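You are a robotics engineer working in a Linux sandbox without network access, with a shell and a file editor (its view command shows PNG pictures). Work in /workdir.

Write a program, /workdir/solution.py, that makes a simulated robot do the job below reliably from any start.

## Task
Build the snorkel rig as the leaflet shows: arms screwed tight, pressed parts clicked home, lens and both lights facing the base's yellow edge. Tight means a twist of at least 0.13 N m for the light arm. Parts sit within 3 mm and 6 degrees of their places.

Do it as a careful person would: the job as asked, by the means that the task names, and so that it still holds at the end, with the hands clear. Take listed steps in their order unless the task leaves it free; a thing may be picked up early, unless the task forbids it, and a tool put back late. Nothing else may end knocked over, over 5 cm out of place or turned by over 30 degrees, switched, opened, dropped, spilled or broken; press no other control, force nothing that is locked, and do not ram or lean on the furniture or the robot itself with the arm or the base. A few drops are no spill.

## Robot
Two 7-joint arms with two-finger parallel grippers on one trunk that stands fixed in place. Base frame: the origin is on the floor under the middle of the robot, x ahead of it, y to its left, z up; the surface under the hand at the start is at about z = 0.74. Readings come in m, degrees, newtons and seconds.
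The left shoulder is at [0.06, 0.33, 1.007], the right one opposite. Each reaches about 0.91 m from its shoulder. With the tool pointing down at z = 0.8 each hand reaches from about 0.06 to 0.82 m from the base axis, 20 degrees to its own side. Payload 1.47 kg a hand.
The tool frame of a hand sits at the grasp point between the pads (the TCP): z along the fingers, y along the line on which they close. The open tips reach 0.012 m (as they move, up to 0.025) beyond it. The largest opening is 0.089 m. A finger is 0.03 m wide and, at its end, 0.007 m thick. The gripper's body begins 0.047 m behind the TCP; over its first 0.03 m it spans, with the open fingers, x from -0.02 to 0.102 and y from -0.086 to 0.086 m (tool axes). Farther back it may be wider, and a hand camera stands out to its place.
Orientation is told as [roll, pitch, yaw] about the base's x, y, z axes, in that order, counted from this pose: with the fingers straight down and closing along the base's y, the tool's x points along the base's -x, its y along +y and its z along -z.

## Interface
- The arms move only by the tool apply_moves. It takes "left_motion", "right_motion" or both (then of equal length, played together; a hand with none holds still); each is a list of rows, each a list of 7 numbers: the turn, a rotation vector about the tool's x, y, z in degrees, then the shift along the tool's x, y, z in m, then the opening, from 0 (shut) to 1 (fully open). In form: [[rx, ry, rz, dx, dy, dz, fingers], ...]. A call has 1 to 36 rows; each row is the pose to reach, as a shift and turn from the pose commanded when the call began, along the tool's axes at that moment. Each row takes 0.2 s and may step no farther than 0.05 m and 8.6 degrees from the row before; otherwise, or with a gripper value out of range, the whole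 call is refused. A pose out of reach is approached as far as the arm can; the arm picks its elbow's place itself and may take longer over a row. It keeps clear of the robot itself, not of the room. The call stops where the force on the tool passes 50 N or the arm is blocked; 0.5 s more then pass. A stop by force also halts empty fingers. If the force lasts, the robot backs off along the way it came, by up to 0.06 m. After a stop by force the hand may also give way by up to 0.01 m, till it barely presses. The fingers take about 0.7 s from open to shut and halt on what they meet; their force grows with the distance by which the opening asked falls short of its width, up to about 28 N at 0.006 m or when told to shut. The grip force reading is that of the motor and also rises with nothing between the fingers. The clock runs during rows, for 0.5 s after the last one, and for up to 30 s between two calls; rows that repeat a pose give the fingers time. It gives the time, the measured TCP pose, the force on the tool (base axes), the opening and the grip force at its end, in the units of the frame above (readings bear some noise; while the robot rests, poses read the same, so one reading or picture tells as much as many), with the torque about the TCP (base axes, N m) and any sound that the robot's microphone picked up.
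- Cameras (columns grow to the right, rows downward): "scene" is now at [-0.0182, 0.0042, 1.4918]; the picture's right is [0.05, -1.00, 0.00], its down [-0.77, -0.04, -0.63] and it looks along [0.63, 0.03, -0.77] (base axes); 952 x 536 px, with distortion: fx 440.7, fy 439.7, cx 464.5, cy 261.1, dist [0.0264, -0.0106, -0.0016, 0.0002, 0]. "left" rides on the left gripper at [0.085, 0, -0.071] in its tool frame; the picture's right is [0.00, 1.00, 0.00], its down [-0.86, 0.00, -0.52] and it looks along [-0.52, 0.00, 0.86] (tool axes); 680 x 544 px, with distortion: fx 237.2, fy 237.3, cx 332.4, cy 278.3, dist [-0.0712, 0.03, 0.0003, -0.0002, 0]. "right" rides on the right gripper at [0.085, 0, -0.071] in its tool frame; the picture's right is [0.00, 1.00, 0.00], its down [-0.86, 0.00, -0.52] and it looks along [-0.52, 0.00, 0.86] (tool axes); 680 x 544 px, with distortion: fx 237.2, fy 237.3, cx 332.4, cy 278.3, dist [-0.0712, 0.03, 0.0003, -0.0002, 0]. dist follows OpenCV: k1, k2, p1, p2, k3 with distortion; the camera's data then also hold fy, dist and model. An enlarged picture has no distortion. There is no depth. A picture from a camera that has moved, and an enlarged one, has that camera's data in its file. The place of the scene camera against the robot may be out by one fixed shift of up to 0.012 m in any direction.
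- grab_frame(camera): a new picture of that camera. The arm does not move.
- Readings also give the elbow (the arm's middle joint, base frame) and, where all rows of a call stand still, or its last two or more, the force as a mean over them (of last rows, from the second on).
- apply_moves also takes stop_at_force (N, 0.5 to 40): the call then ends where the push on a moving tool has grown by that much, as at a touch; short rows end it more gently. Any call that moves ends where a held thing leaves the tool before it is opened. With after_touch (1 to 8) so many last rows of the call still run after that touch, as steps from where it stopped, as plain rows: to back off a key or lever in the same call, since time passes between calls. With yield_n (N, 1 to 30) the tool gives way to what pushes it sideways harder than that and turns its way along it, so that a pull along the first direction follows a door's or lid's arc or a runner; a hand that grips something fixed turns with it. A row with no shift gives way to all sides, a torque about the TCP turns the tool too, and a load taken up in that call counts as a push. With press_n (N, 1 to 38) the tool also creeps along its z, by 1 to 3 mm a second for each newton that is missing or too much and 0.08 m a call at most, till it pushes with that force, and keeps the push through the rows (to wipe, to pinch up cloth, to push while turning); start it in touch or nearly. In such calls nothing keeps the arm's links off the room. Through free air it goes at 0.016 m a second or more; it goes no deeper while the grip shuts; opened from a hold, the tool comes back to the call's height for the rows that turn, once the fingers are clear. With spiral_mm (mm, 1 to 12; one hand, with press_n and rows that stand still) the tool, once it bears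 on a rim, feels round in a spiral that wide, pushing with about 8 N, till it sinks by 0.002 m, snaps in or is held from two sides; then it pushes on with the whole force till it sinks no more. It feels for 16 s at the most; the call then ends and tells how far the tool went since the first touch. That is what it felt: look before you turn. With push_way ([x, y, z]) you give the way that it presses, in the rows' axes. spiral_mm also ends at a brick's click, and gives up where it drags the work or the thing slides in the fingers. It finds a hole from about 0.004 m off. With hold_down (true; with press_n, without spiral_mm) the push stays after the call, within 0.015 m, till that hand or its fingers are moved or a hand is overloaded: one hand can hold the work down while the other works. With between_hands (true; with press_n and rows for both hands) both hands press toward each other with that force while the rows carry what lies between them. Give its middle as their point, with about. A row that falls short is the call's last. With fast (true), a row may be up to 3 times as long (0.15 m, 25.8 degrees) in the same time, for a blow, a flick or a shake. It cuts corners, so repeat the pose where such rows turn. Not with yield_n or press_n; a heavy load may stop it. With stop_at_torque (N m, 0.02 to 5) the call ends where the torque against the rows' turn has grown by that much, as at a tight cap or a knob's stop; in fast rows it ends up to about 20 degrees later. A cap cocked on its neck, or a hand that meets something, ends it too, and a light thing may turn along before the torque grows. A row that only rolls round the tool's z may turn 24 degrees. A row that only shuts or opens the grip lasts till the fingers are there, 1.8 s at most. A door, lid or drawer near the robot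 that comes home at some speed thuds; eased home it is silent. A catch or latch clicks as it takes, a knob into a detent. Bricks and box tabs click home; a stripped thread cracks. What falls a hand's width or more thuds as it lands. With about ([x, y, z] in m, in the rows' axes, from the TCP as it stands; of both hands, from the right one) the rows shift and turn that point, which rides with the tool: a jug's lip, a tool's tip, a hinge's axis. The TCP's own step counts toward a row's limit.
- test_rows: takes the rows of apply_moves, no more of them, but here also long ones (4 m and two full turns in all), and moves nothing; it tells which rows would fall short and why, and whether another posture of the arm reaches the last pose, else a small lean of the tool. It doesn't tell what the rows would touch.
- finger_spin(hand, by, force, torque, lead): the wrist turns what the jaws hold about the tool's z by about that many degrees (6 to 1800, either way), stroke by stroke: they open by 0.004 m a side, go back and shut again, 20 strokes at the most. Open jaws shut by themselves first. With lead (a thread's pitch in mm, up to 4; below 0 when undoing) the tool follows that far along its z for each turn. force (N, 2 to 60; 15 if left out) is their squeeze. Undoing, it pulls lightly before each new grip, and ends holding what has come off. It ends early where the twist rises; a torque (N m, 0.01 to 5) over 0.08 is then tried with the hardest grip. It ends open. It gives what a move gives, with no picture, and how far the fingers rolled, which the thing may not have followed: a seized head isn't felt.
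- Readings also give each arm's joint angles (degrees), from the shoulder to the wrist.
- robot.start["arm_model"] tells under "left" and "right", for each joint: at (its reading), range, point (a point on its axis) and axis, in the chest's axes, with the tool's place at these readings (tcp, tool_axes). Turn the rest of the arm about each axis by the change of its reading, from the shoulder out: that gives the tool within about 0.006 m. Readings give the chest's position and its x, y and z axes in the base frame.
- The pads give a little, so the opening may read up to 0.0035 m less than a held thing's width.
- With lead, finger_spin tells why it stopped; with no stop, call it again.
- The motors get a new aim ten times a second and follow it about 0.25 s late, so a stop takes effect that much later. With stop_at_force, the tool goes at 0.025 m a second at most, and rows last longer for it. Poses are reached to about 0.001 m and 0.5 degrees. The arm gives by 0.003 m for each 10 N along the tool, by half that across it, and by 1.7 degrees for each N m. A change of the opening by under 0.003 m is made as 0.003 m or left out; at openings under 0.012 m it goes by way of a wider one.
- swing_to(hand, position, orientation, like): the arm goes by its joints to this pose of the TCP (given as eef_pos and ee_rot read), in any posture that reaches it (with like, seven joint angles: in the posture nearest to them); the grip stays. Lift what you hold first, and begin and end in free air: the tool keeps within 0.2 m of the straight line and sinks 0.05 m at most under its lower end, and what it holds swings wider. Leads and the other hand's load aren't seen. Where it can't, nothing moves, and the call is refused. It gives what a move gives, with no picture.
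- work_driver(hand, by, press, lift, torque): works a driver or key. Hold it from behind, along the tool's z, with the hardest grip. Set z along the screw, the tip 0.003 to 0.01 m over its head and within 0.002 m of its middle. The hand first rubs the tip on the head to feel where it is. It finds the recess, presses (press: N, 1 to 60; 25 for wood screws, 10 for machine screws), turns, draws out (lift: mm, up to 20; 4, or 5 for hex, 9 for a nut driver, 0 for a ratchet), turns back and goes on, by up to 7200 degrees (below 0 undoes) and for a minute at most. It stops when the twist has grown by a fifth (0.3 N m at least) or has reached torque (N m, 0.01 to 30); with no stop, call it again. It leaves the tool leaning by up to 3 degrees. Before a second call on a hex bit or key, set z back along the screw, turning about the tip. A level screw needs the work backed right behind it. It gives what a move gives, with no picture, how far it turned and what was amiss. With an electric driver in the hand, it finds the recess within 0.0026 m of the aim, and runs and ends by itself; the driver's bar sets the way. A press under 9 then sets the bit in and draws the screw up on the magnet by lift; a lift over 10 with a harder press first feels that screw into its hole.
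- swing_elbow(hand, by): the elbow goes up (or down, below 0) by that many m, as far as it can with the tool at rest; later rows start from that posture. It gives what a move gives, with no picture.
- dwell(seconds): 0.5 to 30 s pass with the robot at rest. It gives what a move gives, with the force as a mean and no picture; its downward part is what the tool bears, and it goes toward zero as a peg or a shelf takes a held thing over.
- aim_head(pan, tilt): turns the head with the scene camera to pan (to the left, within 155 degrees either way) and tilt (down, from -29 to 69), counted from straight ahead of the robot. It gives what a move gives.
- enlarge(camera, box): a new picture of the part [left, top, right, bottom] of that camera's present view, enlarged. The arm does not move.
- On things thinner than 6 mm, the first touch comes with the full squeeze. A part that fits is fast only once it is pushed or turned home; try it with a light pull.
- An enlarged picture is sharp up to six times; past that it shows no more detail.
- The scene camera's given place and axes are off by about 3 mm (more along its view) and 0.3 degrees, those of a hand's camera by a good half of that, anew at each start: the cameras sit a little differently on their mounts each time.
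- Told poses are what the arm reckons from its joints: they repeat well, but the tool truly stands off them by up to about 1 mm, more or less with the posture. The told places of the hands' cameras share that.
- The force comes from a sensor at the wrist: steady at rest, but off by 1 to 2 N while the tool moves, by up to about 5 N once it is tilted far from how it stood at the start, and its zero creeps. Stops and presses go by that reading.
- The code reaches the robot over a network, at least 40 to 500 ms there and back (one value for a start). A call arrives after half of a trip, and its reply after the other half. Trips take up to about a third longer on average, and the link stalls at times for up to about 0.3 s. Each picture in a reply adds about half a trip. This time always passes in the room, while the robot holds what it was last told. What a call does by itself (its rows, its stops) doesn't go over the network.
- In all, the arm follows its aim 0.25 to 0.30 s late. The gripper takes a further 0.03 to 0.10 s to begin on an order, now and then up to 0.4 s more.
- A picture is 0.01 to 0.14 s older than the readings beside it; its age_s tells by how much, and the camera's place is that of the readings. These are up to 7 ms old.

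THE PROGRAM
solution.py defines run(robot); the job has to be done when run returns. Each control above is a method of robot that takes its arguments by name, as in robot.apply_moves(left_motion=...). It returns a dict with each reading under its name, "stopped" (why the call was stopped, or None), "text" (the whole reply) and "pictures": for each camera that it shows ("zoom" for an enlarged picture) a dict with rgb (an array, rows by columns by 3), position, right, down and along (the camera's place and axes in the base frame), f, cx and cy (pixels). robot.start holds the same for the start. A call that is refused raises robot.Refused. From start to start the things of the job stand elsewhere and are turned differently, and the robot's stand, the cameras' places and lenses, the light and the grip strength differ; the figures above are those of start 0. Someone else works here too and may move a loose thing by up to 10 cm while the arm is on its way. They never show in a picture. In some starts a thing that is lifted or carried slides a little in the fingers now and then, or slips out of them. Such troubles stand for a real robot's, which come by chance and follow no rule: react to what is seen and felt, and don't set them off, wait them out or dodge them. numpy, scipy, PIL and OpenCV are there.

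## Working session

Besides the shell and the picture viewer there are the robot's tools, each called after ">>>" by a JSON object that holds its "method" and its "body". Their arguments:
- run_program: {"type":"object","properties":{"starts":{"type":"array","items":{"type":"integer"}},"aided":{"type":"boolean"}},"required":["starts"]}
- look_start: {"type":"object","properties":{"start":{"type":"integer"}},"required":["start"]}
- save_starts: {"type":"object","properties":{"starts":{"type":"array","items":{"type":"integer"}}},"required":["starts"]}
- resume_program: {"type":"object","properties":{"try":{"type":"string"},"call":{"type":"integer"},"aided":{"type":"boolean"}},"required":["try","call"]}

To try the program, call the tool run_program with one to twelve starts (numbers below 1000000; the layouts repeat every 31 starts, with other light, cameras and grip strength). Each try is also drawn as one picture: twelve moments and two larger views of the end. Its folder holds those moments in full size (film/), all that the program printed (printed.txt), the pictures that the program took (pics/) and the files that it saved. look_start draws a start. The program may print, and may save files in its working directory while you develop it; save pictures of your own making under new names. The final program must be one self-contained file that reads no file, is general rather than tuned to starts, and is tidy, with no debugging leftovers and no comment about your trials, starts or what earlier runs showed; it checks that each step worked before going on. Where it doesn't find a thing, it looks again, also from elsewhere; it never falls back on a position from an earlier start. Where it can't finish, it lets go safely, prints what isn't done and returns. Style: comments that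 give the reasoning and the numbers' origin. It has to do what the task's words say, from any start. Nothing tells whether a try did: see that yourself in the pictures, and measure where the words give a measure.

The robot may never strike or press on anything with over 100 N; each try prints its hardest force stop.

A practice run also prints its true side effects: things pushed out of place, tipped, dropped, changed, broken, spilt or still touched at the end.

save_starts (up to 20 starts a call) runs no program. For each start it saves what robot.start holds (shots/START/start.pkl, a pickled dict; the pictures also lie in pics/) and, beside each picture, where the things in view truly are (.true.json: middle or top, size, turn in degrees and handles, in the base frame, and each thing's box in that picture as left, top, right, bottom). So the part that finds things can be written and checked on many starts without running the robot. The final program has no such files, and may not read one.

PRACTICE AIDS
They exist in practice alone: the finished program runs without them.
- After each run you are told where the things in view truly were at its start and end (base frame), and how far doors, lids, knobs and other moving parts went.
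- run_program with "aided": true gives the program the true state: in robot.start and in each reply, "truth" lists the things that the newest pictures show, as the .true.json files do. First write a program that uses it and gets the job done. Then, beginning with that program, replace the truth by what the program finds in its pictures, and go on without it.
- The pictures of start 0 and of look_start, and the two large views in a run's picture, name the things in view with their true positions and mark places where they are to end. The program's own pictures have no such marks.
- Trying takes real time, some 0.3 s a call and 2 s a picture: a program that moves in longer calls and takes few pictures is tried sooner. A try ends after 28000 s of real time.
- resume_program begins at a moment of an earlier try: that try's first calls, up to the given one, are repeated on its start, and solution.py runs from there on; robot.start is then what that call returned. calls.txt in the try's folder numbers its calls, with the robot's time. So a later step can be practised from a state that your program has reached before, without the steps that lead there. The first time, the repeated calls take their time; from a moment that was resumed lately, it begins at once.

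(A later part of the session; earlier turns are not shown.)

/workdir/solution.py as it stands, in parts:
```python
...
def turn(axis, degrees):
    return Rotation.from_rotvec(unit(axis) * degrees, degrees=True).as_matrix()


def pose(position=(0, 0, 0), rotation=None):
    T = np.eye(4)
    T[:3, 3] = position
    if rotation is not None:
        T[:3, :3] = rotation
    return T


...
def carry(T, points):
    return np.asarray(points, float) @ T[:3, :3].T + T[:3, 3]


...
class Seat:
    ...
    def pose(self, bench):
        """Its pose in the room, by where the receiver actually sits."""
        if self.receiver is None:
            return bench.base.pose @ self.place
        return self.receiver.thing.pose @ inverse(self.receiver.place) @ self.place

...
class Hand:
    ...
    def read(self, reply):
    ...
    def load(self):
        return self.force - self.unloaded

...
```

View /workdir/runs/029_start73/film.png

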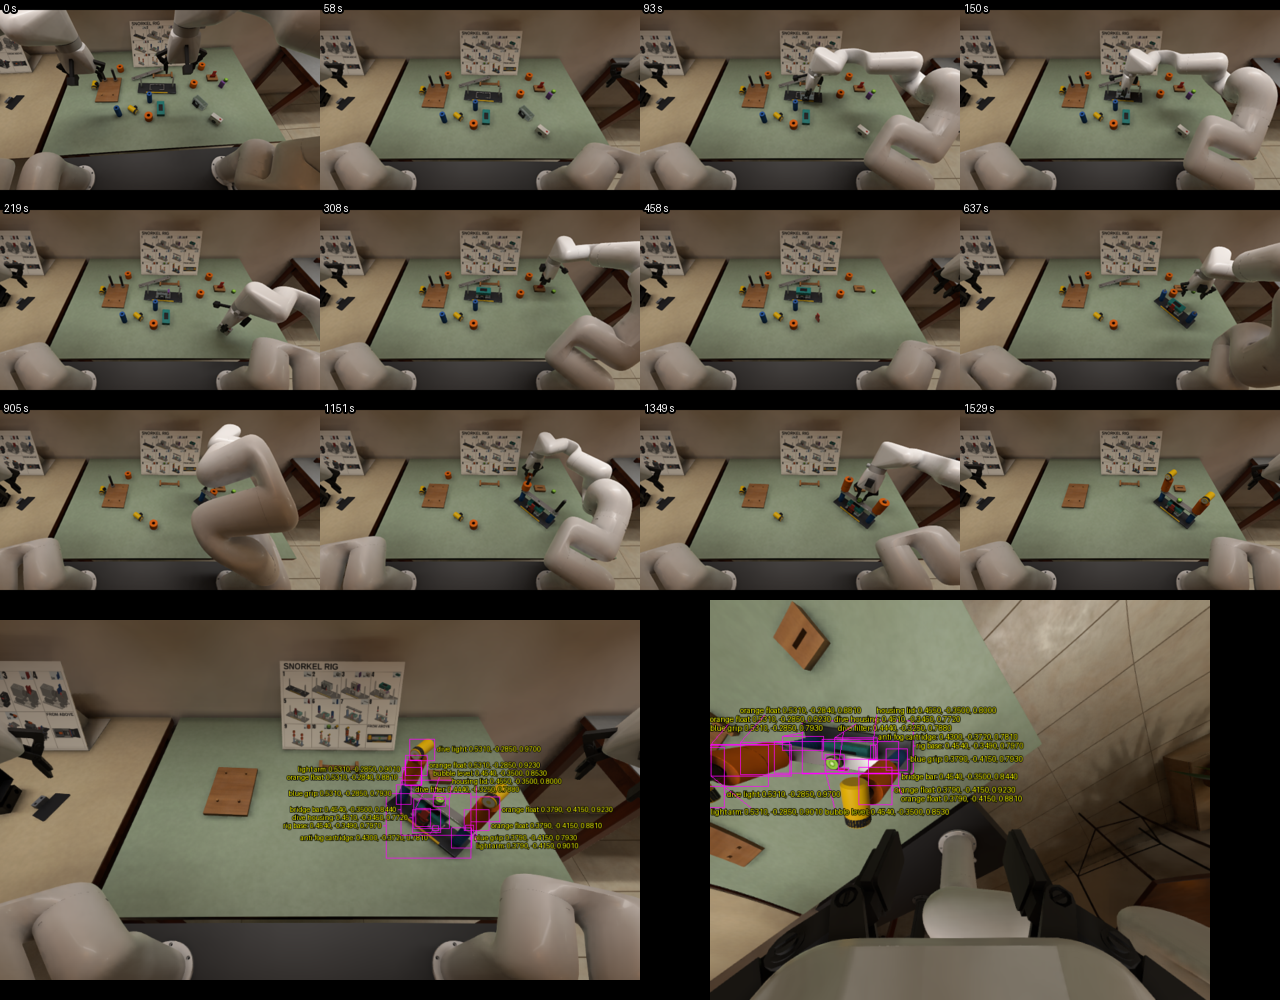

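```bash
cd /workdir && W=170 dev/nd 029_start69 | head -60; grep -c . runs/029_start69/log.txt; ls runs | grep "start7$\|start38$"
```

```text
## 029_start69
21c14 SEEK far 17s rest:0.00 #1
112c51 HEADING d[0 0 0]r[0 0 0] [0.54 0.58] err[-0.1 -0.8 0.8]y0t0/0
156c73 HEADING d[0 0 0]r[0 0 0] [0.55 0.57] err[-0.5 0.6 0.1]y-0t0/0
182c91 SLID hold camera w30.0 d[-1.8 0 5.9]r[-0.1 -0.2 -0.1] [0.51 0.82] err[0.1 -0.5 -1.8]y0t2/0 #18
620c277 SLID hold arm w15.6 d[-0.3 -0.2 6.5]r[-0.3 0.1 0 ] [0.59 0.75] err[1.6 0.2 0 ]t1/0 #65
837c339 STUCK
849c349 SLID hold float w45.2 d[-2 0 2.3]r[-0.2 -0.3 0 ] [0.72 0.82] err[-0.4 -0.8 -0.7]t1/0 #83
967c409 TROUBLE no grasp takes the float home
967c410 HUNT float
976c414 SEEK near 0s float:0.00 #100
985c419 SEEK near 1s float:0.00 #101
991c423 SEEK near 1s float:0.00 #102
996c426 SEEK near 1s float:0.00 #103
1002c429 SEEK near 1s float:0.00 #104
1006c432 SEEK near 1s float:0.00 #105
1011c435 SEEK near 1s float:0.00 #106
1024c441 SEEK near 0s float:0.00 #107
1033c446 SEEK near 1s float:0.00 #108
1040c449 SEEK near 2s float:0.00 #109
1046c452 SEEK near 1s float:0.00 #110
1053c455 SEEK near 0s float:0.00 #111
1067c460 SEEK near 0s float:0.00 #112
1075c465 SEEK near 1s float:0.00 #113
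1084c469 SEEK near 0s float:0.00 #114
1091c473 SEEK near 0s float:0.00 #115
1097c477 SEEK near 0s float:0.00 #116
1100c480 SEEK near 0s float:0.00 #117
1104c483 SEEK near 0s float:0.00 #118
1108c486 SEEK near 0s float:0.00 #119
1112c489 SEEK near 0s float:0.00 #120
1114c492 SEEK near 0s float:0.00 #121
1114c492 TROUBLE the float is nowhere to be seen
1117c498 SEEK far 1s float:0.00 #122
1117c498 HUNT float
1126c501 SEEK near 0s float:0.00 #123
1135c506 SEEK near 1s float:0.00 #124
1139c509 SEEK near 1s float:0.00 #125
1144c512 SEEK near 1s float:0.00 #126
1150c515 SEEK near 1s float:0.00 #127
1155c518 SEEK near 1s float:0.00 #128
1160c521 SEEK near 1s float:0.00 #129
1173c527 SEEK near 0s float:0.00 #130
1182c532 SEEK near 1s float:0.00 #131
1189c535 SEEK near 2s float:0.00 #132
1195c538 SEEK near 1s float:0.00 #133
1202c541 SEEK near 0s float:0.00 #134
1214c546 SEEK near 0s float:0.00 #135
1222c550 SEEK near 1s float:0.00 #136
1230c554 SEEK near 0s float:0.00 #137
1237c558 SEEK near 0s float:0.00 #138
1243c562 SEEK near 0s float:0.00 #139
1246c565 SEEK near 0s float:0.00 #140
1251c568 SEEK near 0s float:0.00 #141
1255c571 SEEK near 0s float:0.00 #142
1258c574 SEEK near 0s float:0.00 #143
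1260c577 SEEK near 0s float:0.00 #144
1260c577 TROUBLE the float is nowhere to be seen
1263c583 SEEK far 1s float:0.00 #145
1263c583 HUNT float
785
007_start7
016_start38
```

```bash
cd /workdir && W=190 dev/lg 029_start69 | awk -Fc '$1>=900 && $1<=990' | cut -c1-190; grep -n "float" runs/016_start38/log.txt | grep -i "route\|inspect" | cut -c1-200 | tail -22; cat src/40_plan.py
```

```text
902c373 ROUTE float held 0.1s r20(0.5)d30w46 l0(0.3)d30w46 l0(0.4)d30w46
907c376 go r [397 -3 798]y-135l[14 -14] 5s 
907c377 hold float w45.6 d[-0.2 0 0 ]r[-0.2 0 -0.1] [0.9] err[-1.1 -0.1 -0.1]t1/0 #92
917c384 inspect float r d[0 -0.1 0.2]r[0 0 0] 0.88 n1 err[-1 -0.1 0.2]t0/0 #93
917c384 ROUTE float 1.1s NONE
917c384 route float 0.1s l0(0.3)d30w46 l0(0.4)d30w46
929c389 go l [400 0 835]y135l[0 0] 12s 
929c390 inspect float l [400.2 0.1 740.6]y135.0l0.0 d[0.2 0.2 0.4]r[0 0 0] 0.85 n2 err[-0.8 0.1 0.6]t0/0 #94
934c393 inspect float l d[0 -0.1 0.2]r[0 0.2 0 ] 0.88 n3 err[-0.8 0 0.7]t0/0 #95
943c398 go l [630 222 1013]y167l[0 0] 4s 
943c401 hold float w45.6 d[0.2 0 0.3]r[0.1 0 0 ] [0.82 0.82] err[0 0.3 0.2]t1/0 #96
943c401 rig d[-0.8 -2.3 0.9]r[-0.2 -0.1 0.4] met0.59/7 err[-0.7 -1.6 0.4]y0t0/0 #97
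943c401 mouth arm d[0.5 0.7 -0.1]r[-0.1 0.1 0 ] met0.77 #98
957c403 apply l d[0.2 -0.1 0.3] F[-0.2, 0.2, 0.3] Tz0.0 w45.6 FORCE 
960c406 verify float seated d[-0.5 0 -0.3]r[-0.1 -0.1 -0.1] [0.92 0.92 0.83] err[-0.6 0.3 0 ]t0/0 #99
960c406 ===== float [100 0 162] cpu151
967c408 swing l [-84 -36 32 121 18 91 -17] [-142 52 136 119 -34 101 40] 4s 
967c409 ROUTE float 0.8s NONE
967c409 TROUBLE no grasp takes the float home
967c409 ===== float [100 0 162] cpu153
967c410 STUDY float
967c410 strays [(915, [957.0, 342.0, 760.0]), (327, [729.0, -7.0, 755.0]), (48, [278.0, -557.0, 749.0])]
967c410 HUNT float
976c413 go r [693 -24 870]y-154l[0 0] 9s 
976c414 SEEK near 0s float:0.00 #100
985c418 go l [554 187 930]y164l[0 0] 9s 
985c419 SEEK near 1s float:0.00 #101
153:[606s c276] route float  1.0s l20(1.1)d12w46 l20(1.9)d12w46
155:[613s c281] inspect float l [785.8 500.6 740. ]y-165.0l0.0 d[-0.2 -1.8  0. ]r[ 0.1 -0.1 -0. ] 0.81 n1 err[ 0.8 -0.4  0. ]t0/0 #65
156:[617s c284] inspect float l  d[ 0.  -0.5  0.7]r[-0.3  0.  -0. ] 0.79 n2 err[ 0.9 -0.9  0.8]t0/0 #66
165:[656s c300] route float  2.3s l10(1.3)d8w46 l10(1.2)d8w46
167:[665s c305] inspect float l [ 454.5 -255.1  739.6]y120.0l0.2 d[-1.9  2.3 -0.4]r[-0.2 -0.2  0. ] 0.89 n1 err[-0.6 -0.  -0.4]t0/0 #71
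168:[669s c308] inspect float l  d[-0.3  0.1  0.7]r[0.3 0.4 0. ] 0.87 n2 err[-0.8  0.1  0.3]t0/0 #72
177:[703s c324] ROUTE float  0.2s l50(4.4)d12w46 l50(1.9)d12w46 l0(0.3)d30w46 l0(0.4)d30w46
179:[710s c329] inspect float l [936.9 332.5 740.4]y165.0l0.3 d[-1.7 -1.5  0.4]r[-0.3 -0.2 -0. ] 0.95 n1 err[-0.2 -0.4  0.4]t0/0 #77
180:[714s c332] inspect float l  d[-0.   0.3  0.2]r[-0.5 -0.  -0.1] 0.86 n2 err[-0.2 -0.2  0.6]t0/1 #78
181:[719s c335] ROUTE float held 0.1s l50(1.9)d12w46 l0(0.3)d30w46 l0(0.4)d30w46
184:[734s c345] inspect float l  d[ 0.  -0.4  0.7]r[-0.1 -0.1  0. ] 0.88 n1 err[-1.  -0.4  0.7]t0/0 #80
185:[734s c345] route float  0.1s l0(0.3)d30w46 l0(0.4)d30w46
187:[737s c348] inspect float l [400.5  -0.5 740.4]y135.0l0.6 d[ 0.3 -0.  -0.3]r[-0.  -0.5  0. ] 0.88 n2 err[-0.7 -0.5  0.4]t0/1 #81
188:[741s c351] inspect float l  d[ 0.1 -0.  -0. ]r[ 0.1  0.2 -0. ] 0.88 n3 err[-0.7 -0.5  0.4]t0/0 #82
196:[770s c366] route float  0.1s r10(1.5)d30w46 r10(0.9)d30w46
198:[776s c370] inspect float r [ 813.9 -335.9  739.9]y0.0l0.1 d[-1.5  1.3 -0.1]r[-0.1 -0.1  0. ] 0.82 n1 err[ 0.9 -0.8 -0.1]t0/0 #87
199:[779s c373] inspect float r  d[-0.5  1.2 -0.3]r[0.3 0.1 0.1] 0.77 n2 err[ 0.4  0.4 -0.4]t0/0 #88
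# ----------------------------------------------------------------------------------------------
# Planning: where a hand fits, by which way it gets there, and which grasps take a part home
# ----------------------------------------------------------------------------------------------

STEEPEST = 56  # degrees of lean; beyond it the wrist comes down among the things on the table
STANDOFF = 0.06  # a hand looks at a part from this far back along its fingers
LIFT = 0.035  # clears the holders' pegs and slot, and the things' own neighbours
JAW_ROOM = 0.018  # the jaws open this much wider than a part to come over it
RELEASE = 0.009  # and this much to let it go
RELAY_COST = 4.0  # of putting a part down and taking it anew, on the scale of Hand.effort


def clearance(hand, T, width, cloud, load=None):
    """The least gap, up to 30 mm, between the cloud or the table and a hand at T with its load."""
    most = 0.03
    local = carry(inverse(T), cloud)
    near = local[(np.abs(local - (0.03, 0, -0.14)) < (0.125, 0.13, 0.2)).all(1)]
    gripper = gripper_shape(round(min(width, WIDEST) / MM))
    gaps = [gripper.gap(near).min(initial=most), carry(T, gripper.hull)[:, 2].min() - TABLE_Z]
    # The elbow rides above the line from the shoulder, so a 75 mm sleeve round that line holds the forearm.
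    for wrist in hand.wrists(T):
        way, high = hand.shoulder - wrist, cloud[cloud[:, 2] > min(wrist[2], hand.shoulder[2]) - 0.11] - wrist
        along = np.clip(high @ way / (way @ way), 0, 1)[:, None]
        gaps.append(np.linalg.norm(high - along * way, axis=1).min(initial=1.0) - 0.075)
    if load:
        shape, held = load
        local = carry(inverse(held), local)
        near = local[np.linalg.norm(local - shape.middle, axis=1) < shape.radius + most]
        gaps += [shape.gap(near).min(initial=most), carry(T @ held, shape.hull)[:, 2].min() - TABLE_Z]
    return min(gaps)


def backed(T, by):
    return T @ pose((0, 0, -by))


def find_way(hand, goal, cloud):
    """Poses, a row apart, that take a hand to the goal by the lowest way that leaves 20 mm of room.

    Failing that it is the roomiest way, and None if each would come within 4 mm of something.
    """
    start, width, load = hand.aim, hand.opening, hand.held and (hand.held.kind.rough, hand.hold)

    def via(T, z, other=None):
        place = T[:3, 3] if other is None else other
        T = pose((*place[:2], max(z, T[2, 3])), T[:3, :3])
        for _ in range(30):
            if np.isfinite(hand.effort(T, rolls=False)):
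                break
            T = shifted(T, 0.01 * unit((hand.shoulder - T[:3, 3]) * (1, 1, 0)))
        return T

    def ways():
        yield [goal]
        heights = np.arange(min(start[2, 3], goal[2, 3]) + 0.03, 1.2, 0.04)
        for z in heights:
            yield [via(start, z), goal]
            yield [via(goal, z), goal]
            yield [via(start, z), via(goal, z), goal]
        for z, x, y in itertools.product(heights[::2], (0.32, 0.45), (0.2, 0.4, 0.0)):
            yield [via(start, z), via(goal, z, (x, hand.side * y)), via(goal, z), goal]

    ends = [min(0.02, clearance(hand, T, width, cloud, load) - MM) for T in (start, goal)]
    best = (-np.inf, None)
    for corners in ways():
        worst = np.inf
        for T in hand.steps(corners, 0.015, 6.0):
            # Near either end there can be no more room than the end itself has.
            asked = min(0.02, *(room + 0.25 * distance(T, end) for room, end in zip(ends, (start, goal))))
            gap = clearance(hand, T, width, cloud, load) if np.isfinite(hand.effort(T, 0.004, False)) else -1
            worst = min(worst, gap - asked if gap > min(asked, 4 * MM) else -np.inf)
            if worst <= best[0]:
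                break
        if worst > best[0]:
            best = (worst, corners)
        if worst >= 0:
            break
    return best[1] and hand.steps(best[1])


class Route:
    """The cheapest chain of grasps that takes a part from where it is to one of its seats.

    Each link is one hand with one grasp. Between links the part rests on a free spot of the table,
    which lets it change hands, come into easy reach or be turned over by up to twice STEEPEST.
    All poses are first costed by reach alone; only those on the best chain are checked for room,
    and the chain is sought anew till all of it has been checked.

    It gives hand, grasp (the tool in the part's frame), width, start (the part's pose, spun to
    suit), end (where that grasp takes it) and final (whether that is a seat). Without a seat it
    ends on a free spot.
    """

    def __init__(self, bench, hands, thing, seat, holder=None, barred=()):
        kind = self.kind = thing.kind
        self.hands, self.seat, self.cloud = hands, seat, bench.cloud(thing)
        grasps = ([(inverse(holder.hold), holder.width, holder.firmness, 0)] if holder else []) + kind.grasps
        self.tools, self.widths, self.firmness, self.ranks = (np.array(column) for column in zip(*grasps))
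        starts = [] if holder else [thing.pose @ same for same in kind.alike]
        seats = [seat.pose(bench) @ spin for spin in kind.spins] if seat else []
        rests = [T for spot in bench.free_spots(thing) for T in kind.all_yaws(kind.stable, spot, TABLE_Z, 30)]
        groups = [[T @ spin for spin in kind.spins if abs((T @ spin)[2, 1]) < 0.1 or kind.period] for T in rests]
        self.poses = np.array([*starts, *seats, *itertools.chain(*groups)])
        self.first_seat, self.first_rest = len(starts), len(starts) + len(seats)
        self.node = np.repeat(np.arange(len(groups)), [len(group) for group in groups])
        self.cost = self.costs()
        self.checked = np.zeros(self.cost.shape, bool)
        for hand, T in barred:
            self.bar(hand, T)
        self.found = self.solve(holder)

    def costs(self):
        """cost[pose, hand, grasp] from lean, reach, the wrist's turn and the table alone."""
        cost = np.full((len(self.poses), len(self.hands), len(self.tools)), np.inf)
        p, g = np.nonzero(-self.poses[:, 2, :3] @ self.tools[:, :3, 2].T > np.cos(np.radians(STEEPEST)))
        tools = self.poses[p] @ self.tools[g]
        tips = tools[:, 2, 3] + tools[:, 2, 2] * tip_reach(self.widths[g])
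        low = tips - 0.015 * np.abs(tools[:, 2, 0]) - (self.widths[g] / 2 + 0.012) * np.abs(tools[:, 2, 1])
        seated = (p >= self.first_seat) & (p < self.first_rest)
        lean = np.degrees(np.arccos(np.clip(-tools[:, 2, 2], -1, 1)))
        easy = self.seat.lean if self.seat else 1
        # The hand's camera stands out so far that it is the first to meet the table on that side.
        low = np.minimum(low, tools[:, 2] @ (0.114, 0, -0.055, 1))
        # A shallow grip lets a part swivel; a leaning hand is worse at a seat than over the table.
        own = 0.008 / self.firmness[g] + 0.5 * self.ranks[g] + (lean / np.where(seated, easy, 45)) ** 2
        # A part that lies off the table rests on something, be it known or not; the tips keep to half its height.
        floors = np.array([carry(T, self.kind.shape.hull)[:, 2].min() for T in self.poses[:self.first_seat]] + [TABLE_Z])
        floor = (TABLE_Z + np.maximum(floors[np.minimum(p, self.first_seat)], TABLE_Z)) / 2
        own[(low < floor + 1.2 * MM) | seated & ((lean > 1.8 * easy + 3) | (self.firmness[g] < 5 * MM))] = np.inf
        raised = tools.copy()
        raised[:, 2, 3] += np.where(seated, self.seat.travel + 0.02 if self.seat else 0, LIFT)
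        for h, hand in enumerate(self.hands):
            cost[p, h, g] = own + np.max([hand.effort(T) for T in (tools, raised, backed(tools, STANDOFF))], 0)
        return cost

    def bar(self, hand, T):
        """Rules out tool poses close to one that failed."""
        tools = self.poses[:, None] @ self.tools
        close = (np.linalg.norm(tools[..., :3, 3] - T[:3, 3], axis=-1) < 0.03) \
            & ((tools[..., :3, :3] * T[:3, :3]).sum((-1, -2)) > 1 + 2 * np.cos(np.radians(22)))
        self.cost[:, self.hands.index(hand)][close] = np.inf

    def crowding(self, p, h, g):
        """What it costs that a hand has little room at this pose; infinite if it has none."""
        hand, part, width = self.hands[h], self.poses[p], self.widths[g]
        T = part @ self.tools[g]
        own = carry(part, self.kind.cloud)
        if clearance(hand, T, width + RELEASE, own) < 0.5 * MM:
            return np.inf
        if self.first_seat <= p < self.first_rest:
            tests = [(T, width), (T, width + RELEASE), (backed(T, 0.03), width + RELEASE),
                     (shifted(T, self.seat.travel / 2 * UP), width)]
            least, ample = 1.2 * MM, 1.2 * MM
        else:
            if p >= self.first_rest and self.kind.rough.gap(carry(inverse(part), self.cloud)).min() < 0.02:
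                return np.inf
            tests = [(backed(T, by), width + JAW_ROOM) for by in (0, 0.025, STANDOFF)] + [(shifted(T, LIFT * UP), width)]
            least, ample = 1.2 * MM, 8 * MM
        gap = np.inf
        for T, opening in tests:
            gap = min(gap, clearance(hand, T, opening, self.cloud))
            if gap < least:
                return np.inf
        return 1.5 * max(0.0, 1 - gap / ample)

    def chain(self, holder):
        """The best chain by the present costs, as (pose, hand, grasp) numbers for each taking and leaving."""
        starts, seats, rests = np.split(self.cost, [self.first_seat, self.first_rest])
        bounds = np.flatnonzero(np.diff(self.node, prepend=-1))
        nodes = np.minimum.reduceat(rests, bounds) if len(rests) else rests
        taking = starts.min(0, initial=np.inf)
        if holder:
            taking[self.hands.index(holder), 0] = 0.0
        # leaving[k]: the cost from holding the part in some grasp on, with k more rests on the way.
        leaving, onward = [seats.min(0, initial=np.inf)], [None]
        for k in range(4):
            onward.append(RELAY_COST + (nodes + leaving[k]).min((1, 2)) if self.seat or k else np.zeros(len(nodes)))
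            leaving.append((nodes + onward[-1][:, None, None]).min(0, initial=np.inf))
            totals = [(taking + cost).min() for cost in leaving]
            if min(totals) < RELAY_COST * (k + 2):
                break
        k = int(np.argmin(totals))
        if not np.isfinite(totals[k]):
            return None
        h, g = np.unravel_index((taking + leaving[k]).argmin(), taking.shape)
        links = [] if holder else [(starts[:, h, g].argmin(), h, g)]
        while k > 0:
            node = (nodes[:, h, g] + onward[k]).argmin()
            rows = self.first_rest + np.flatnonzero(self.node == node)
            links.append((rows[self.cost[rows, h, g].argmin()], h, g))
            k -= 1
            if not self.seat and k == 0:
                return links
            h, g = np.unravel_index((nodes[node] + leaving[k]).argmin(), taking.shape)
            links.append((rows[self.cost[rows, h, g].argmin()], h, g))
        return [*links, (self.first_seat + seats[:, h, g].argmin(), h, g)]

    def solve(self, holder):
        while links := self.chain(holder):
            unchecked = [link for link in links if not self.checked[link]]
            for link in unchecked:
                self.cost[link] += self.crowding(*link)
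                self.checked[link] = True
            if not unchecked:
                p, h, g = links[0 if holder else 1]
                self.hand, self.grasp = self.hands[h], self.tools[g]
                self.width, self.firm = self.widths[g], self.firmness[g]
                self.start, self.end, self.final = self.poses[links[0][0]], self.poses[p], p < self.first_rest
                return True
        return False
```

```bash
cd /workdir && W=200 dev/lg 029_start79 | awk '/===== light \[100/{f=1} f' | cut -c1-200 | head -40; W=150 dev/nd 029_start79 | head -20
```

```text
1021c472 ===== light [100 0 207.5] cpu208
1027c474 swing r [-88 92 151 111 -59 146 78] [-142 52 136 119 -34 101 40] 2s 
1027c475 HEADING d[-1 0 0]r[0 0 -1.1] [0.66 0.66] err[0.4 0.9 0 ]y0t0/0
1027c475 ROUTE light 1.6s NONE
1027c475 TROUBLE no grasp takes the light home
1027c475 ===== light [100 0 207.5] cpu210
1027c476 STUDY light
1036c479 go l [642 107 860]y159l[0 0] 9s 
1036c480 inspect light l [699.2 90.5 771.7]y150.1l125.2 d[1.1 1.1 -0.9]r[0 -0.2 0 ] 0.93 n1 #112
1043c482 go l [618 155 859]y-81l[0 0] 7s 
1043c483 inspect light l [699.4 90.3 770.2]y151.0l123.2 d[0 0.2 -0.8]r[1.6 1.4 -0.1] 0.92 n2 #113
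1043c483 ROUTE light 1.6s NONE
1043c483 TROUBLE no grasp takes the light home
1043c483 ===== light [100 0 207.5] cpu217
1049c485 STUDY light
1054c487 go l [644 108 858]y159l[0 0] 6s 
1054c488 inspect light l [699.2 90.5 771.6]y149.8l125.1 d[0.1 -0.2 0.8]r[-1.7 -1.3 0.1] 0.94 n1 #114
1062c491 go l [619 155 859]y-81l[0 0] 8s 
1062c492 inspect light l [699.2 89.9 772.2]y150.4l124.9 d[0 -0.5 0.7]r[0.5 0.1 0 ] 0.89 n2 #115
1062c492 ROUTE light 1.7s NONE
1062c492 TROUBLE no grasp takes the light home
1062c492 ===== light [100 0 207.5] cpu223
1068c495 STUDY light
1075c498 go l [644 108 860]y159l[0 0] 6s 
1075c499 inspect light l [699.3 88.9 772.9]y149.8l125.0 d[0.2 -0.9 0.7]r[-0.3 0 -0.2] 0.94 n1 #116
1081c501 go l [619 153 861]y-81l[0 0] 6s 
1081c502 inspect light l [699.4 89.4 770.4]y150.8l122.9 d[-0.2 0.9 -1.8]r[1.7 1.4 -0.2] 0.85 n2 #117
1081c502 ROUTE light 1.6s NONE
1081c502 TROUBLE no grasp takes the light home
1081c502 ===== light [100 0 207.5] cpu229
1088c505 STUDY light
1093c507 go l [644 108 859]y159l[0 0] 5s 
1093c508 inspect light l [698.6 89.2 773.6]y150.1l125.2 d[-0.5 -0.6 2.5]r[-1.7 -1.7 0.2] 0.94 n1 #118
1099c510 go l [618 154 861]y-81l[0 0] 6s 
1099c511 inspect light l [699 89.1 773 ]y150.6l123.7 d[0.2 0.2 -0.2]r[1.1 1.1 -0.1] 0.89 n2 #119
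1099c511 ROUTE light 1.9s NONE
1099c511 TROUBLE no grasp takes the light home
1099c511 ===== light [100 0 207.5] cpu235
1105c513 STUDY light
1110c515 go l [643 107 861]y159l[0 0] 5s 
## 029_start79
20c14 SEEK far 20s grip:0.62 #1
87c34 SLID hold housing w38.0 d[-1.1 0 7.9]r[0 -6.9 0 ] [0.56 0.78] err[0.7 -0.8 -0.3]y0t8/7 #5
141c72 HEADING d[0 0 0]r[0 0 0] [0.53 0.62] err[0.3 -0.1 0.7]y0t0/0
184c96 HEADING d[0 0 0]r[0 0 0] [0.54 0.62] err[0.2 -0.2 0.2]y-0t0/0
406c226 LOW inspect bar l [752 37.7 755.6]y94.5l1.6 d[-0.1 -0.6 0.8]r[0.5 -0.6 0 ] 0.56 n2 err[1.2 -0.2 2.1]y-0t0/2 #52
777c343 HEADING d[0 0 0]r[0 0 0] [0.48 0.67] err[-2.6 -0.1 -0.4]y0t0/0
872c389 HEADING d[0 0 0]r[0 0 0] [0.48 0.67] err[-2.4 0.8 0.2]y0t0/0
1027c475 HEADING d[-1 0 0]r[0 0 -1.1] [0.66 0.66] err[0.4 0.9 0 ]y0t0/0
1027c475 TROUBLE no grasp takes the light home
1043c483 TROUBLE no grasp takes the light home
1062c492 TROUBLE no grasp takes the light home
1081c502 TROUBLE no grasp takes the light home
1099c511 TROUBLE no grasp takes the light home
1117c519 TROUBLE no grasp takes the light home
1135c527 TROUBLE no grasp takes the light home
1153c535 TROUBLE no grasp takes the light home
1171c543 TROUBLE no grasp takes the light home
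1188c551 TROUBLE no grasp takes the light home
1206c559 TROUBLE no grasp takes the light home
```

```bash
cd /workdir && W=170 dev/nd 029_start77 | head -70
```

```text
## 029_start77
22c14 SEEK far 20s rest:0.00 #1
262c140 SLID hold filter w4.8 d[-0.8 0.3 5.3]r[0.3 -0.2 -0.9] [0.81 0.88] err[-0.1 -0.6 -0.9]y1t1/1 #29
287c152 LOW inspect filter r [372.2 -153.4 757.8]y-148.6l90.0 d[23.5 -23.1 7.8]r[24.2 79.3 -75.9] 0.56 n2 err[11.9 6.9 15.8]t90/90 #34
298c155 LOW inspect filter r [383.2 -169.1 749.9]y131.0l82.1 d[0.4 -19.1 -3.3]r[-6 -6.8 -18.6] 0.42 n1 err[12.3 -12.2 12.5]t90/82 #35
298c155 TROUBLE the filter isn't where it was
308c161 SEEK far 1s filter:0.68 [353.9 -155.7 753.8]y-147.9l99.0 err[-4.8 6.1 6.5]t90/99 #36
308c161 HEADING d[0 0 0]r[0 0 0] [0.48 0.54] err[-0.2 -0.4 -0.8]y-1t0/0
334c171 TROUBLE no grasp takes the filter home
360c182 TROUBLE no grasp takes the filter home
384c191 TROUBLE no grasp takes the filter home
408c202 TROUBLE no grasp takes the filter home
432c213 TROUBLE no grasp takes the filter home
472c232 slip filter
478c238 SEEK far 1s filter:0.66 [352.9 -156.2 753.5]y-147.3l98.7 err[-4.5 5.8 6.3]t90/99 #51
478c238 HEADING d[0 0 0]r[0 0 0] [0.48 0.54] err[-0.2 -0.4 -0.8]y-1t0/0
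500c247 TROUBLE no grasp takes the filter home
553c271 slip filter
556c277 SEEK far 0s filter:0.97 [319.5 -178.2 743.6]y138.0l90.3 err[0.8 -0.5 1.5]t90/90 #58
556c277 HEADING d[0 0 0]r[0 0 0] [0.48 0.54] err[-0.2 -0.4 -0.8]y-1t0/0
577c286 UNREACH left hand would fall short: row 26, 28, 29, 30, 31, 32, 33, 34, 35, 36 (row 26: the arm would meet the other arm; short by 0.001 m and 3.0 degrees; anothe
577c286 NOGO l [255 -248 816]y-132l[30 -27] 6s q[-82 -18 151 119 11 46 -124] at [233 -143 845]y-6l[0 0] 
666c324 LOW inspect filter r d[-1.7 -1.7 -0.2]r[-0.1 -0.1 0.8] 0.14 n1 #68
666c324 TROUBLE the filter isn't where it was
673c330 SEEK far 0s filter:0.86 [398 -297.9 745.5]y-29.9l89.5 err[-2 1.5 3.8]t90/89 #69
673c330 HEADING d[0 0 0]r[0 0 0] [0.47 0.54] err[-0.2 -0.4 -0.8]y-1t0/0
909c445 LOW inspect bar r d[-0.5 -1 6.7]r[-1.5 9.1 -0.1] 0.55 n3 err[1.4 -2.3 5 ]y-0t0/10 #96
920c446 TROUBLE the bar has moved
1612c729 apply r [538 222.4 826.8] F[-1.2, -1.2, -2.7] Tz-0.05 w80.4 {'the right forearm leant on something, up to 21 N': ''}
1613c730 apply r [538.3 222.6 826.1] F[-1.2, -1.1, -1.7] Tz-0.06 w80.4 {'the right forearm leant on something, up to 39 N': '', 'hardest press of base, trunk or arm so fa
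1614c731 apply r [540 222.9 825.4] F[-1.3, -1.5, -1.6] Tz-0.06 w80.4 the arm was blocked (forearm on something outside)
1616c732 apply r [533.2 216.4 836.4] F[-0.8, -1.0, -1.4] Tz-0.06 w80.4 {'the right forearm leant on something, up to 4 N': '', 'hardest press of base, trunk or arm so far
1616c732 SHORT r [533 216 836]y-32l[20 -4] for [536 222 818]y-32l[21 -5] [4 87 92 73 -87 72 -71]
1616c732 TROUBLE the right hand didn't get through
1707c758 apply r [537.5 219.9 824.1] F[-1.2, -0.9, -1.1] Tz-0.06 w80.4 the arm was blocked (forearm on something outside)
1708c759 SHORT r [536 216 838]y-31l[19 -3] for [539 221 819]y-32l[20 -3] [6 87 92 70 -86 73 -73]
1708c759 TROUBLE the right hand didn't get through
1750c775 apply r [540.2 220.9 827.1] F[-1.2, -1.1, -1.5] Tz-0.07 w80.4 the arm was blocked (forearm on something outside)
1751c776 apply r [538.6 215 836.2] F[-1.1, -0.9, -1.4] Tz-0.05 w80.4 {'the right forearm leant on something, up to 6 N': '', 'hardest press of base, trunk or arm so far':
1751c776 SHORT r [539 215 836]y-32l[20 -5] for [542 222 814]y-33l[20 -1] [5 87 91 72 -87 72 -71]
1751c776 TROUBLE the right hand didn't get through
1788c792 apply r [540.5 222.3 826.1] F[-1.5, -0.9, -1.5] Tz-0.08 w80.4 {'the right forearm leant on something, up to 26 N': '', 'hardest press of base, trunk or arm so fa
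1789c793 apply r [540 223.3 828.1] F[-1.2, -0.7, -1.3] Tz-0.08 w80.4 {'the right forearm leant on something, up to 50 N': '', 'hardest press of base, trunk or arm so far'
1791c794 apply r [540.8 223.1 826.6] F[-1.4, -0.7, -1.4] Tz-0.08 w80.4 {'the right forearm leant on something, up to 50 N': '', 'hardest press of base, trunk or arm so fa
1791c794 SHORT r [541 223 827]y-33l[21 -5] for [537 222 817]y-32l[21 -4] [6 87 90 70 -87 69 -72]
1791c794 TROUBLE the right hand didn't get through
1798c795 apply r [324.5 -529.4 1100.2] F[-1.2, -0.8, -1.3] Tz0.01 w80.4 {'the right forearm leant on something, up to 25 N': '', 'hardest press of base, trunk or arm so f
1839c809 apply r [534.5 219.2 827.3] F[-1.2, -1.0, -1.4] Tz-0.06 w80.4 the arm was blocked (forearm on something outside)
1840c810 apply r [536 214.2 834.4] F[-1.0, -0.8, -1.6] Tz-0.06 w80.4 {'the right forearm leant on something, up to 5 N': '', 'hardest press of base, trunk or arm so far':
1840c810 SHORT r [536 214 834]y-32l[20 -4] for [535 219 817]y-31l[23 -6] [5 86 89 72 -85 70 -72]
1840c810 TROUBLE the right hand didn't get through
1880c824 apply r [541 223.7 825.1] F[-1.5, -1.0, -1.5] Tz-0.07 w80.4 {'the right forearm leant on something, up to 26 N': '', 'hardest press of base, trunk or arm so far'
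1882c825 apply r [540.1 224.5 826.3] F[-1.8, -1.1, -1.7] Tz-0.1 w80.4 {'the right forearm leant on something, up to 49 N': '', 'hardest press of base, trunk or arm so far
1883c826 apply r [540.4 225.5 838.1] F[-1.6, -1.0, -1.5] Tz-0.09 w80.4 the arm was blocked (forearm on something outside)
1884c827 SHORT r [535 216 835]y-32l[21 -5] for [538 223 816]y-32l[21 -5] [4 85 88 73 -84 68 -71]
1884c827 TROUBLE the right hand didn't get through
1932c841 apply r [534.9 223.6 829.8] F[-1.6, -1.0, -1.8] Tz-0.09 w80.4 {'the right forearm leant on something, up to 30 N': '', 'hardest press of base, trunk or arm so fa
1934c842 apply r [535.1 223.4 830.1] F[-1.0, -1.4, -2.2] Tz-0.06 w80.4 the arm was blocked (forearm on something outside)
1934c843 SHORT r [538 216 836]y-31l[21 -3] for [535 219 816]y-31l[23 -8] [5 84 88 71 -81 68 -74]
1934c843 TROUBLE the right hand didn't get through
1981c859 apply r [544.3 217.5 833.8] F[-1.2, -1.1, -2.0] Tz-0.09 w80.4 the arm was blocked (forearm on something outside)
1982c860 apply r [545.2 215 833.7] F[-1.2, -1.1, -1.9] Tz-0.08 w80.4 {'the right forearm leant on something, up to 5 N': '', 'hardest press of base, trunk or arm so far':
1982c860 SHORT r [545 215 834]y-32l[20 1] for [545 217 814]y-31l[24 3] [9 85 88 63 -77 73 -78]
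1982c860 TROUBLE the right hand didn't get through
2026c876 apply r [535.3 219.1 825.1] F[-1.3, -1.1, -1.9] Tz-0.06 w80.4 the arm was blocked (forearm on something outside)
2027c877 apply r [537 215 835] F[-1.4, -1.0, -1.9] Tz-0.07 w80.4 {'the right forearm leant on something, up to 6 N': '', 'hardest press of base, trunk or arm so far': '57
2027c877 SHORT r [537 215 835]y-32l[20 -5] for [536 220 816]y-33l[22 -6] [5 83 86 72 -82 68 -71]
2027c877 TROUBLE the right hand didn't get through
2092c892 apply r [535.3 222.6 824.4] F[-1.3, -0.7, -1.9] Tz-0.07 w80.4 {'the right forearm leant on something, up to 16 N': '', 'hardest press of base, trunk or arm so fa
2093c893 apply r [536.6 220.8 822 ] F[-1.3, -1.0, -1.9] Tz-0.06 w80.4 {'the right forearm leant on something, up to 28 N': '', 'hardest press of base, trunk or arm so far
```

```bash
cd /workdir && W=230 dev/lg 029_start77 | awk '/===== light \[100/{f=1} f' | cut -c1-230 | head -42
```

```text
1585c716 ===== light [100 0 207.5] cpu318
1588c718 ROUTE light 0.5s l17(0.7)d16w62 l0(0.6)d16w62 r40(1.4)d16w62 r40(2.4)d16w62
1596c722 go l [498 257 865]y171l[0 0] 7s 
1596c723 inspect light l [523.3 259.9 749.9]y174.0l59.0 d[2.6 1 -4.1]r[13.4 -18.6 7.4] 0.86 n1 err[-1.2 -0.1 0.5]t59/59 #159
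1596c723 route light 0.2s r21(1.4)d16w62 r50(3.2)d16w62
1610c727 go r [534 216 837]y-32l[20 -5] 15s 
1610c728 inspect light r [523.4 260 750.1]y174.5l59.2 d[0 -0.1 0.2]r[0.4 -0.2 0 ] 0.87 n2 err[-1.2 -0.2 0.6]t59/59 #160
1612c729 apply r [538 222.4 826.8] F[-1.2, -1.2, -2.7] Tz-0.05 w80.4 {'the right forearm leant on something, up to 21 N': ''}
1613c730 apply r [538.3 222.6 826.1] F[-1.2, -1.1, -1.7] Tz-0.06 w80.4 {'the right forearm leant on something, up to 39 N': '', 'hardest press of base, trunk or arm so far': '38 N'}
1614c731 apply r [540 222.9 825.4] F[-1.3, -1.5, -1.6] Tz-0.06 w80.4 the arm was blocked (forearm on something outside)
1616c732 apply r [533.2 216.4 836.4] F[-0.8, -1.0, -1.4] Tz-0.06 w80.4 {'the right forearm leant on something, up to 4 N': '', 'hardest press of base, trunk or arm so far': '53 N', 'stops so far': 1}
1616c732 SHORT r [533 216 836]y-32l[20 -4] for [536 222 818]y-32l[21 -5] [4 87 92 73 -87 72 -71]
1616c732 TROUBLE the right hand didn't get through
1616c732 ===== light [100 0 207.5] cpu323
1624c733 apply r [321.2 -528.4 1100.9] F[-1.2, -1.4, -1.4] Tz0.01 w80.4 {'hardest press of base, trunk or arm so far': '53 N', 'stops so far': 1}
1625c734 apply r [321.1 -530.6 1099.6] F[-1.1, -1.2, -1.3] Tz0.01 w80.4 {'hardest press of base, trunk or arm so far': '53 N', 'stops so far': 1}
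1625c735 STUDY light
1630c737 apply l [499.2 259.1 862.3] F[0.0, 0.1, -0.3] Tz-0.02 w88.4 {'hardest press of base, trunk or arm so far': '53 N', 'stops so far': 1}
1630c737 go l [500 258 863]y171l[0 0] 5s 
1630c738 inspect light l [525.6 259 750.5]y174.2l59.0 d[2.2 -0.8 0.5]r[-0.3 0 0.1] 0.87 n1 err[1.1 -1 1.1]t59/59 #161
1637c740 apply l [456.1 230.8 863.1] F[0.1, 0.2, -0.2] Tz-0.02 w88.4 {'hardest press of base, trunk or arm so far': '53 N', 'stops so far': 1}
1637c740 go l [457 229 864]y51l[0 0] 7s 
1637c741 inspect light l [525.2 259.5 749.3]y175.1l59.4 d[-0.3 0.4 -1.4]r[0.6 0 0.1] 0.86 n2 err[0.7 -0.7 -0.3]t59/59 #162
1637c741 route light 0.2s r21(1.4)d16w62 r50(3.2)d16w62
1644c742 apply l [320.8 531.3 1100.1] F[0.3, 0.0, -0.1] Tz-0.01 w88.4 {'hardest press of base, trunk or arm so far': '53 N', 'stops so far': 1}
1652c744 apply r [534.7 215.1 836.3] F[-1.1, -1.4, -1.2] Tz-0.05 w80.4 {'hardest press of base, trunk or arm so far': '53 N', 'stops so far': 1}
1652c744 go r [536 214 836]y-32l[21 -5] 15s 
1652c745 inspect light r [521.5 258.4 753.1]y-173.5l70.3 d[-1.1 -0.9 0 ]r[4.7 10.4 3.8] 0.75 n3 err[-0.3 -1.5 -0.3]t59/70 #163
1652c745 ROUTE light 0.9s l21(1.1)d16w62 l0(0.6)d16w62 r40(1.4)d16w62 r40(2.4)d16w62
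1668c746 apply r [320 -530.9 1099.5] F[-1.0, -1.1, -1.5] Tz0.01 w80.4 {'hardest press of base, trunk or arm so far': '53 N', 'stops so far': 1}
1669c747 apply l [321.2 530.6 1099.7] F[0.2, 0.1, -0.1] Tz-0.02 w79.6 {'hardest press of base, trunk or arm so far': '53 N', 'stops so far': 1}
1673c749 apply l [517.3 229.5 831.7] F[0.3, 0.3, 0.0] Tz-0.03 w79.6 {'hardest press of base, trunk or arm so far': '53 N', 'stops so far': 1}
1673c749 go l [518 229 833]y145l[9 -19] 21s 
1673c750 inspect light l [524.5 259.2 750.1]y174.8l59.3 d[0.3 0.6 0.8]r[-4.9 -10.4 -3.9] 0.8 n3 err[0 -0.9 0.5]t59/59 #164
1673c750 route light 0.2s r21(1.4)d16w62 r50(3.2)d16w62
1683c751 apply l [320.8 530.5 1100.2] F[0.2, -0.1, -0.5] Tz-0.02 w79.6 {'hardest press of base, trunk or arm so far': '53 N', 'stops so far': 1}
1691c753 apply r [534.4 214.8 837.2] F[-1.2, -0.9, -1.3] Tz-0.06 w80.4 {'hardest press of base, trunk or arm so far': '53 N', 'stops so far': 1}
1691c753 go r [536 214 837]y-32l[21 -5] 18s 
1691c754 inspect light r [527.2 257.1 746.6]y165.3l49.7 d[0.4 -1.2 -0.3]r[-6.9 -6.7 -3.1] 0.82 n3 err[0.4 -2.1 0.2]t59/50 #165
1691c754 route light 0.2s r19(1.4)d16w62 r40(2.4)d16w62
1700c756 apply r [536.1 215.4 838.6] F[-1.0, -1.2, -1.4] Tz-0.05 w80.4 {'hardest press of base, trunk or arm so far': '53 N', 'stops so far': 1}
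1700c756 go r [537 215 838]y-32l[19 -4] 8s 
```

View /workdir/runs/029_start77/film.png

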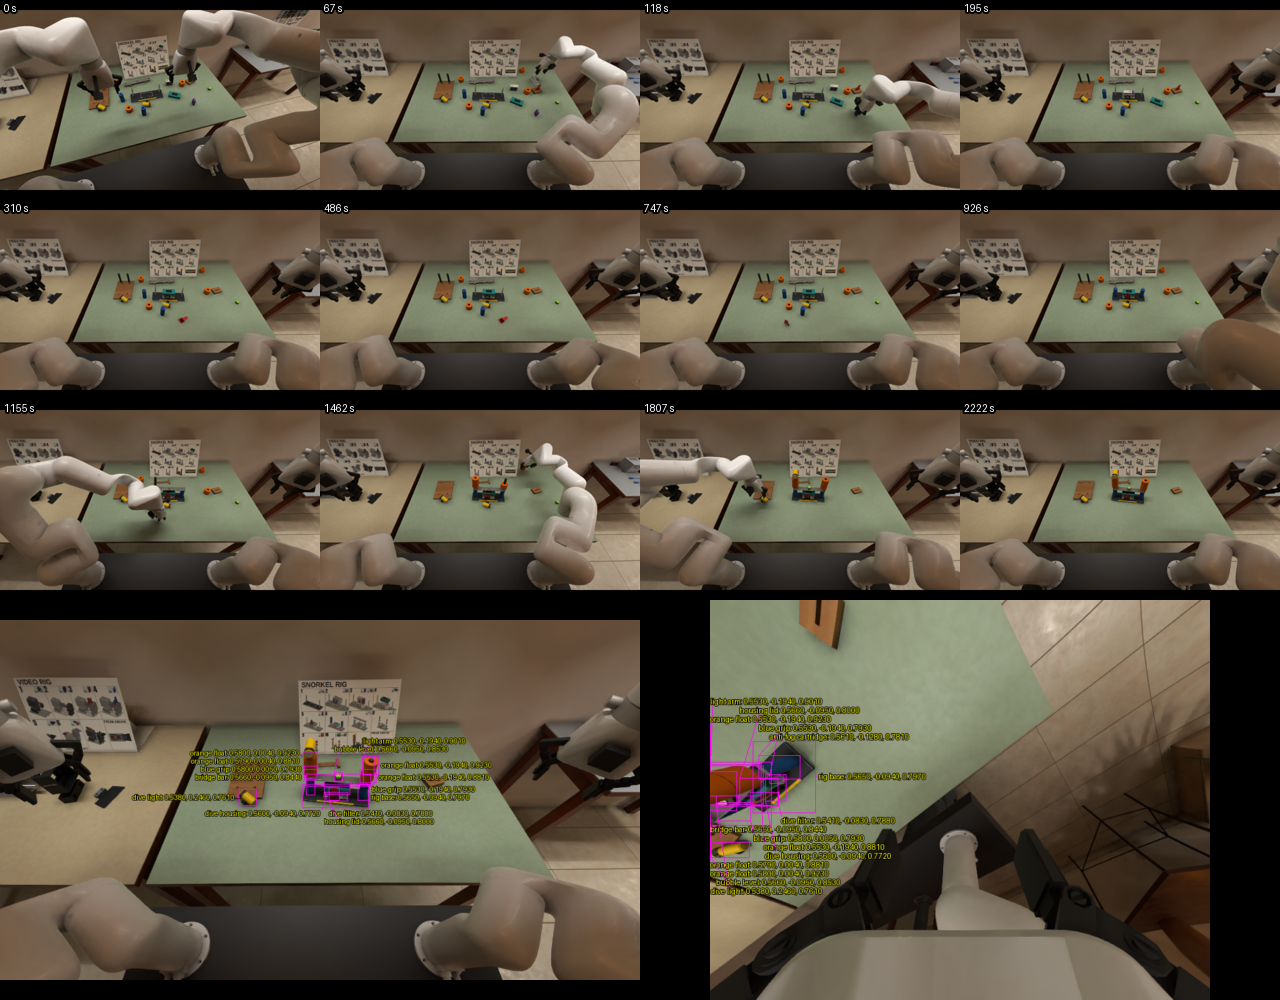

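```bash
cd /workdir && ls shots | head -3; cat > /tmp/fk.py <<'EOF'
import pickle,numpy as np
exec(open('/workdir/solution.py').read().split('# ---- dev tracing')[0])
st=pickle.load(open('/workdir/shots/0/start.pkl','rb'))
np.set_printoptions(suppress=True,linewidth=200,precision=3)
def fk(name,q):
    m=st['arm_model'][name]
    T=pose((0,0,1.007)); pts=[]
    for p,ax,at,a in zip(np.array(m['point']),np.array(m['axis']),m['at'],q):
        pts.append(carry(T,p)); R=turn(ax,a-at); T=T@pose(p-R@p,R)
    return np.array(pts),carry(T,np.array(m['tcp']))
if __name__=='__main__':
    print(st['arm_model']['right'])
    print(*fk('right',[4,87,92,73,-87,72,-71]),sep='\n')
    print(*fk('right',[-142,52,136,119,-34,101,40]),sep='\n')
EOF
python3 /tmp/fk.py
```

```text
0
1
10
{'at': [52.72, -9.33, -24.12, 121.61, -4.15, 67.01, -149.53], 'range': [[-175.0, 175.0], [-116.0, 118.0], [-175.0, 175.0], [-3.0, 181.0], [-175.0, 175.0], [-95.0, 178.0], [-175.0, 175.0]], 'point': [[0.06, -0.33, 0.0], [0.06, -0.33, 0.0], [0.0312, -0.3678, 0.2891], [0.0769, -0.3432, 0.2969], [0.3774, -0.1727, 0.234], [0.3774, -0.1727, 0.234], [0.4428, -0.1341, 0.137]], 'axis': [[0.0, 0.0, 1.0], [-0.7956, 0.6058, 0.0], [-0.0982, -0.129, 0.9868], [-0.4819, 0.8737, 0.0662], [0.793, 0.4671, -0.3913], [-0.5077, 0.8616, -0.0004], [-0.0004, -0.0007, -1.0]], 'slides': [False, False, False, False, False, False, False], 'tcp': [0.4428, -0.1343, -0.0128], 'tool_axes': [[-1.0, -0.0007, 0.0004], [-0.0007, 1.0, -0.0007], [-0.0004, -0.0007, -1.0]]}
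[[ 0.06  -0.33   1.007]
 [ 0.06  -0.33   1.007]
 [ 0.352 -0.31   1.022]
 [ 0.348 -0.257  1.024]
 [ 0.5    0.059  1.044]
 [ 0.5    0.059  1.044]
 [ 0.523  0.162  0.98 ]]
[0.533 0.214 0.84 ]
[[ 0.06  -0.33   1.007]
 [ 0.06  -0.33   1.007]
 [-0.122 -0.472  1.187]
 [-0.081 -0.487  1.217]
 [ 0.242 -0.532  1.348]
 [ 0.242 -0.532  1.348]
 [ 0.318 -0.532  1.251]]
[ 0.319 -0.532  1.102]
```

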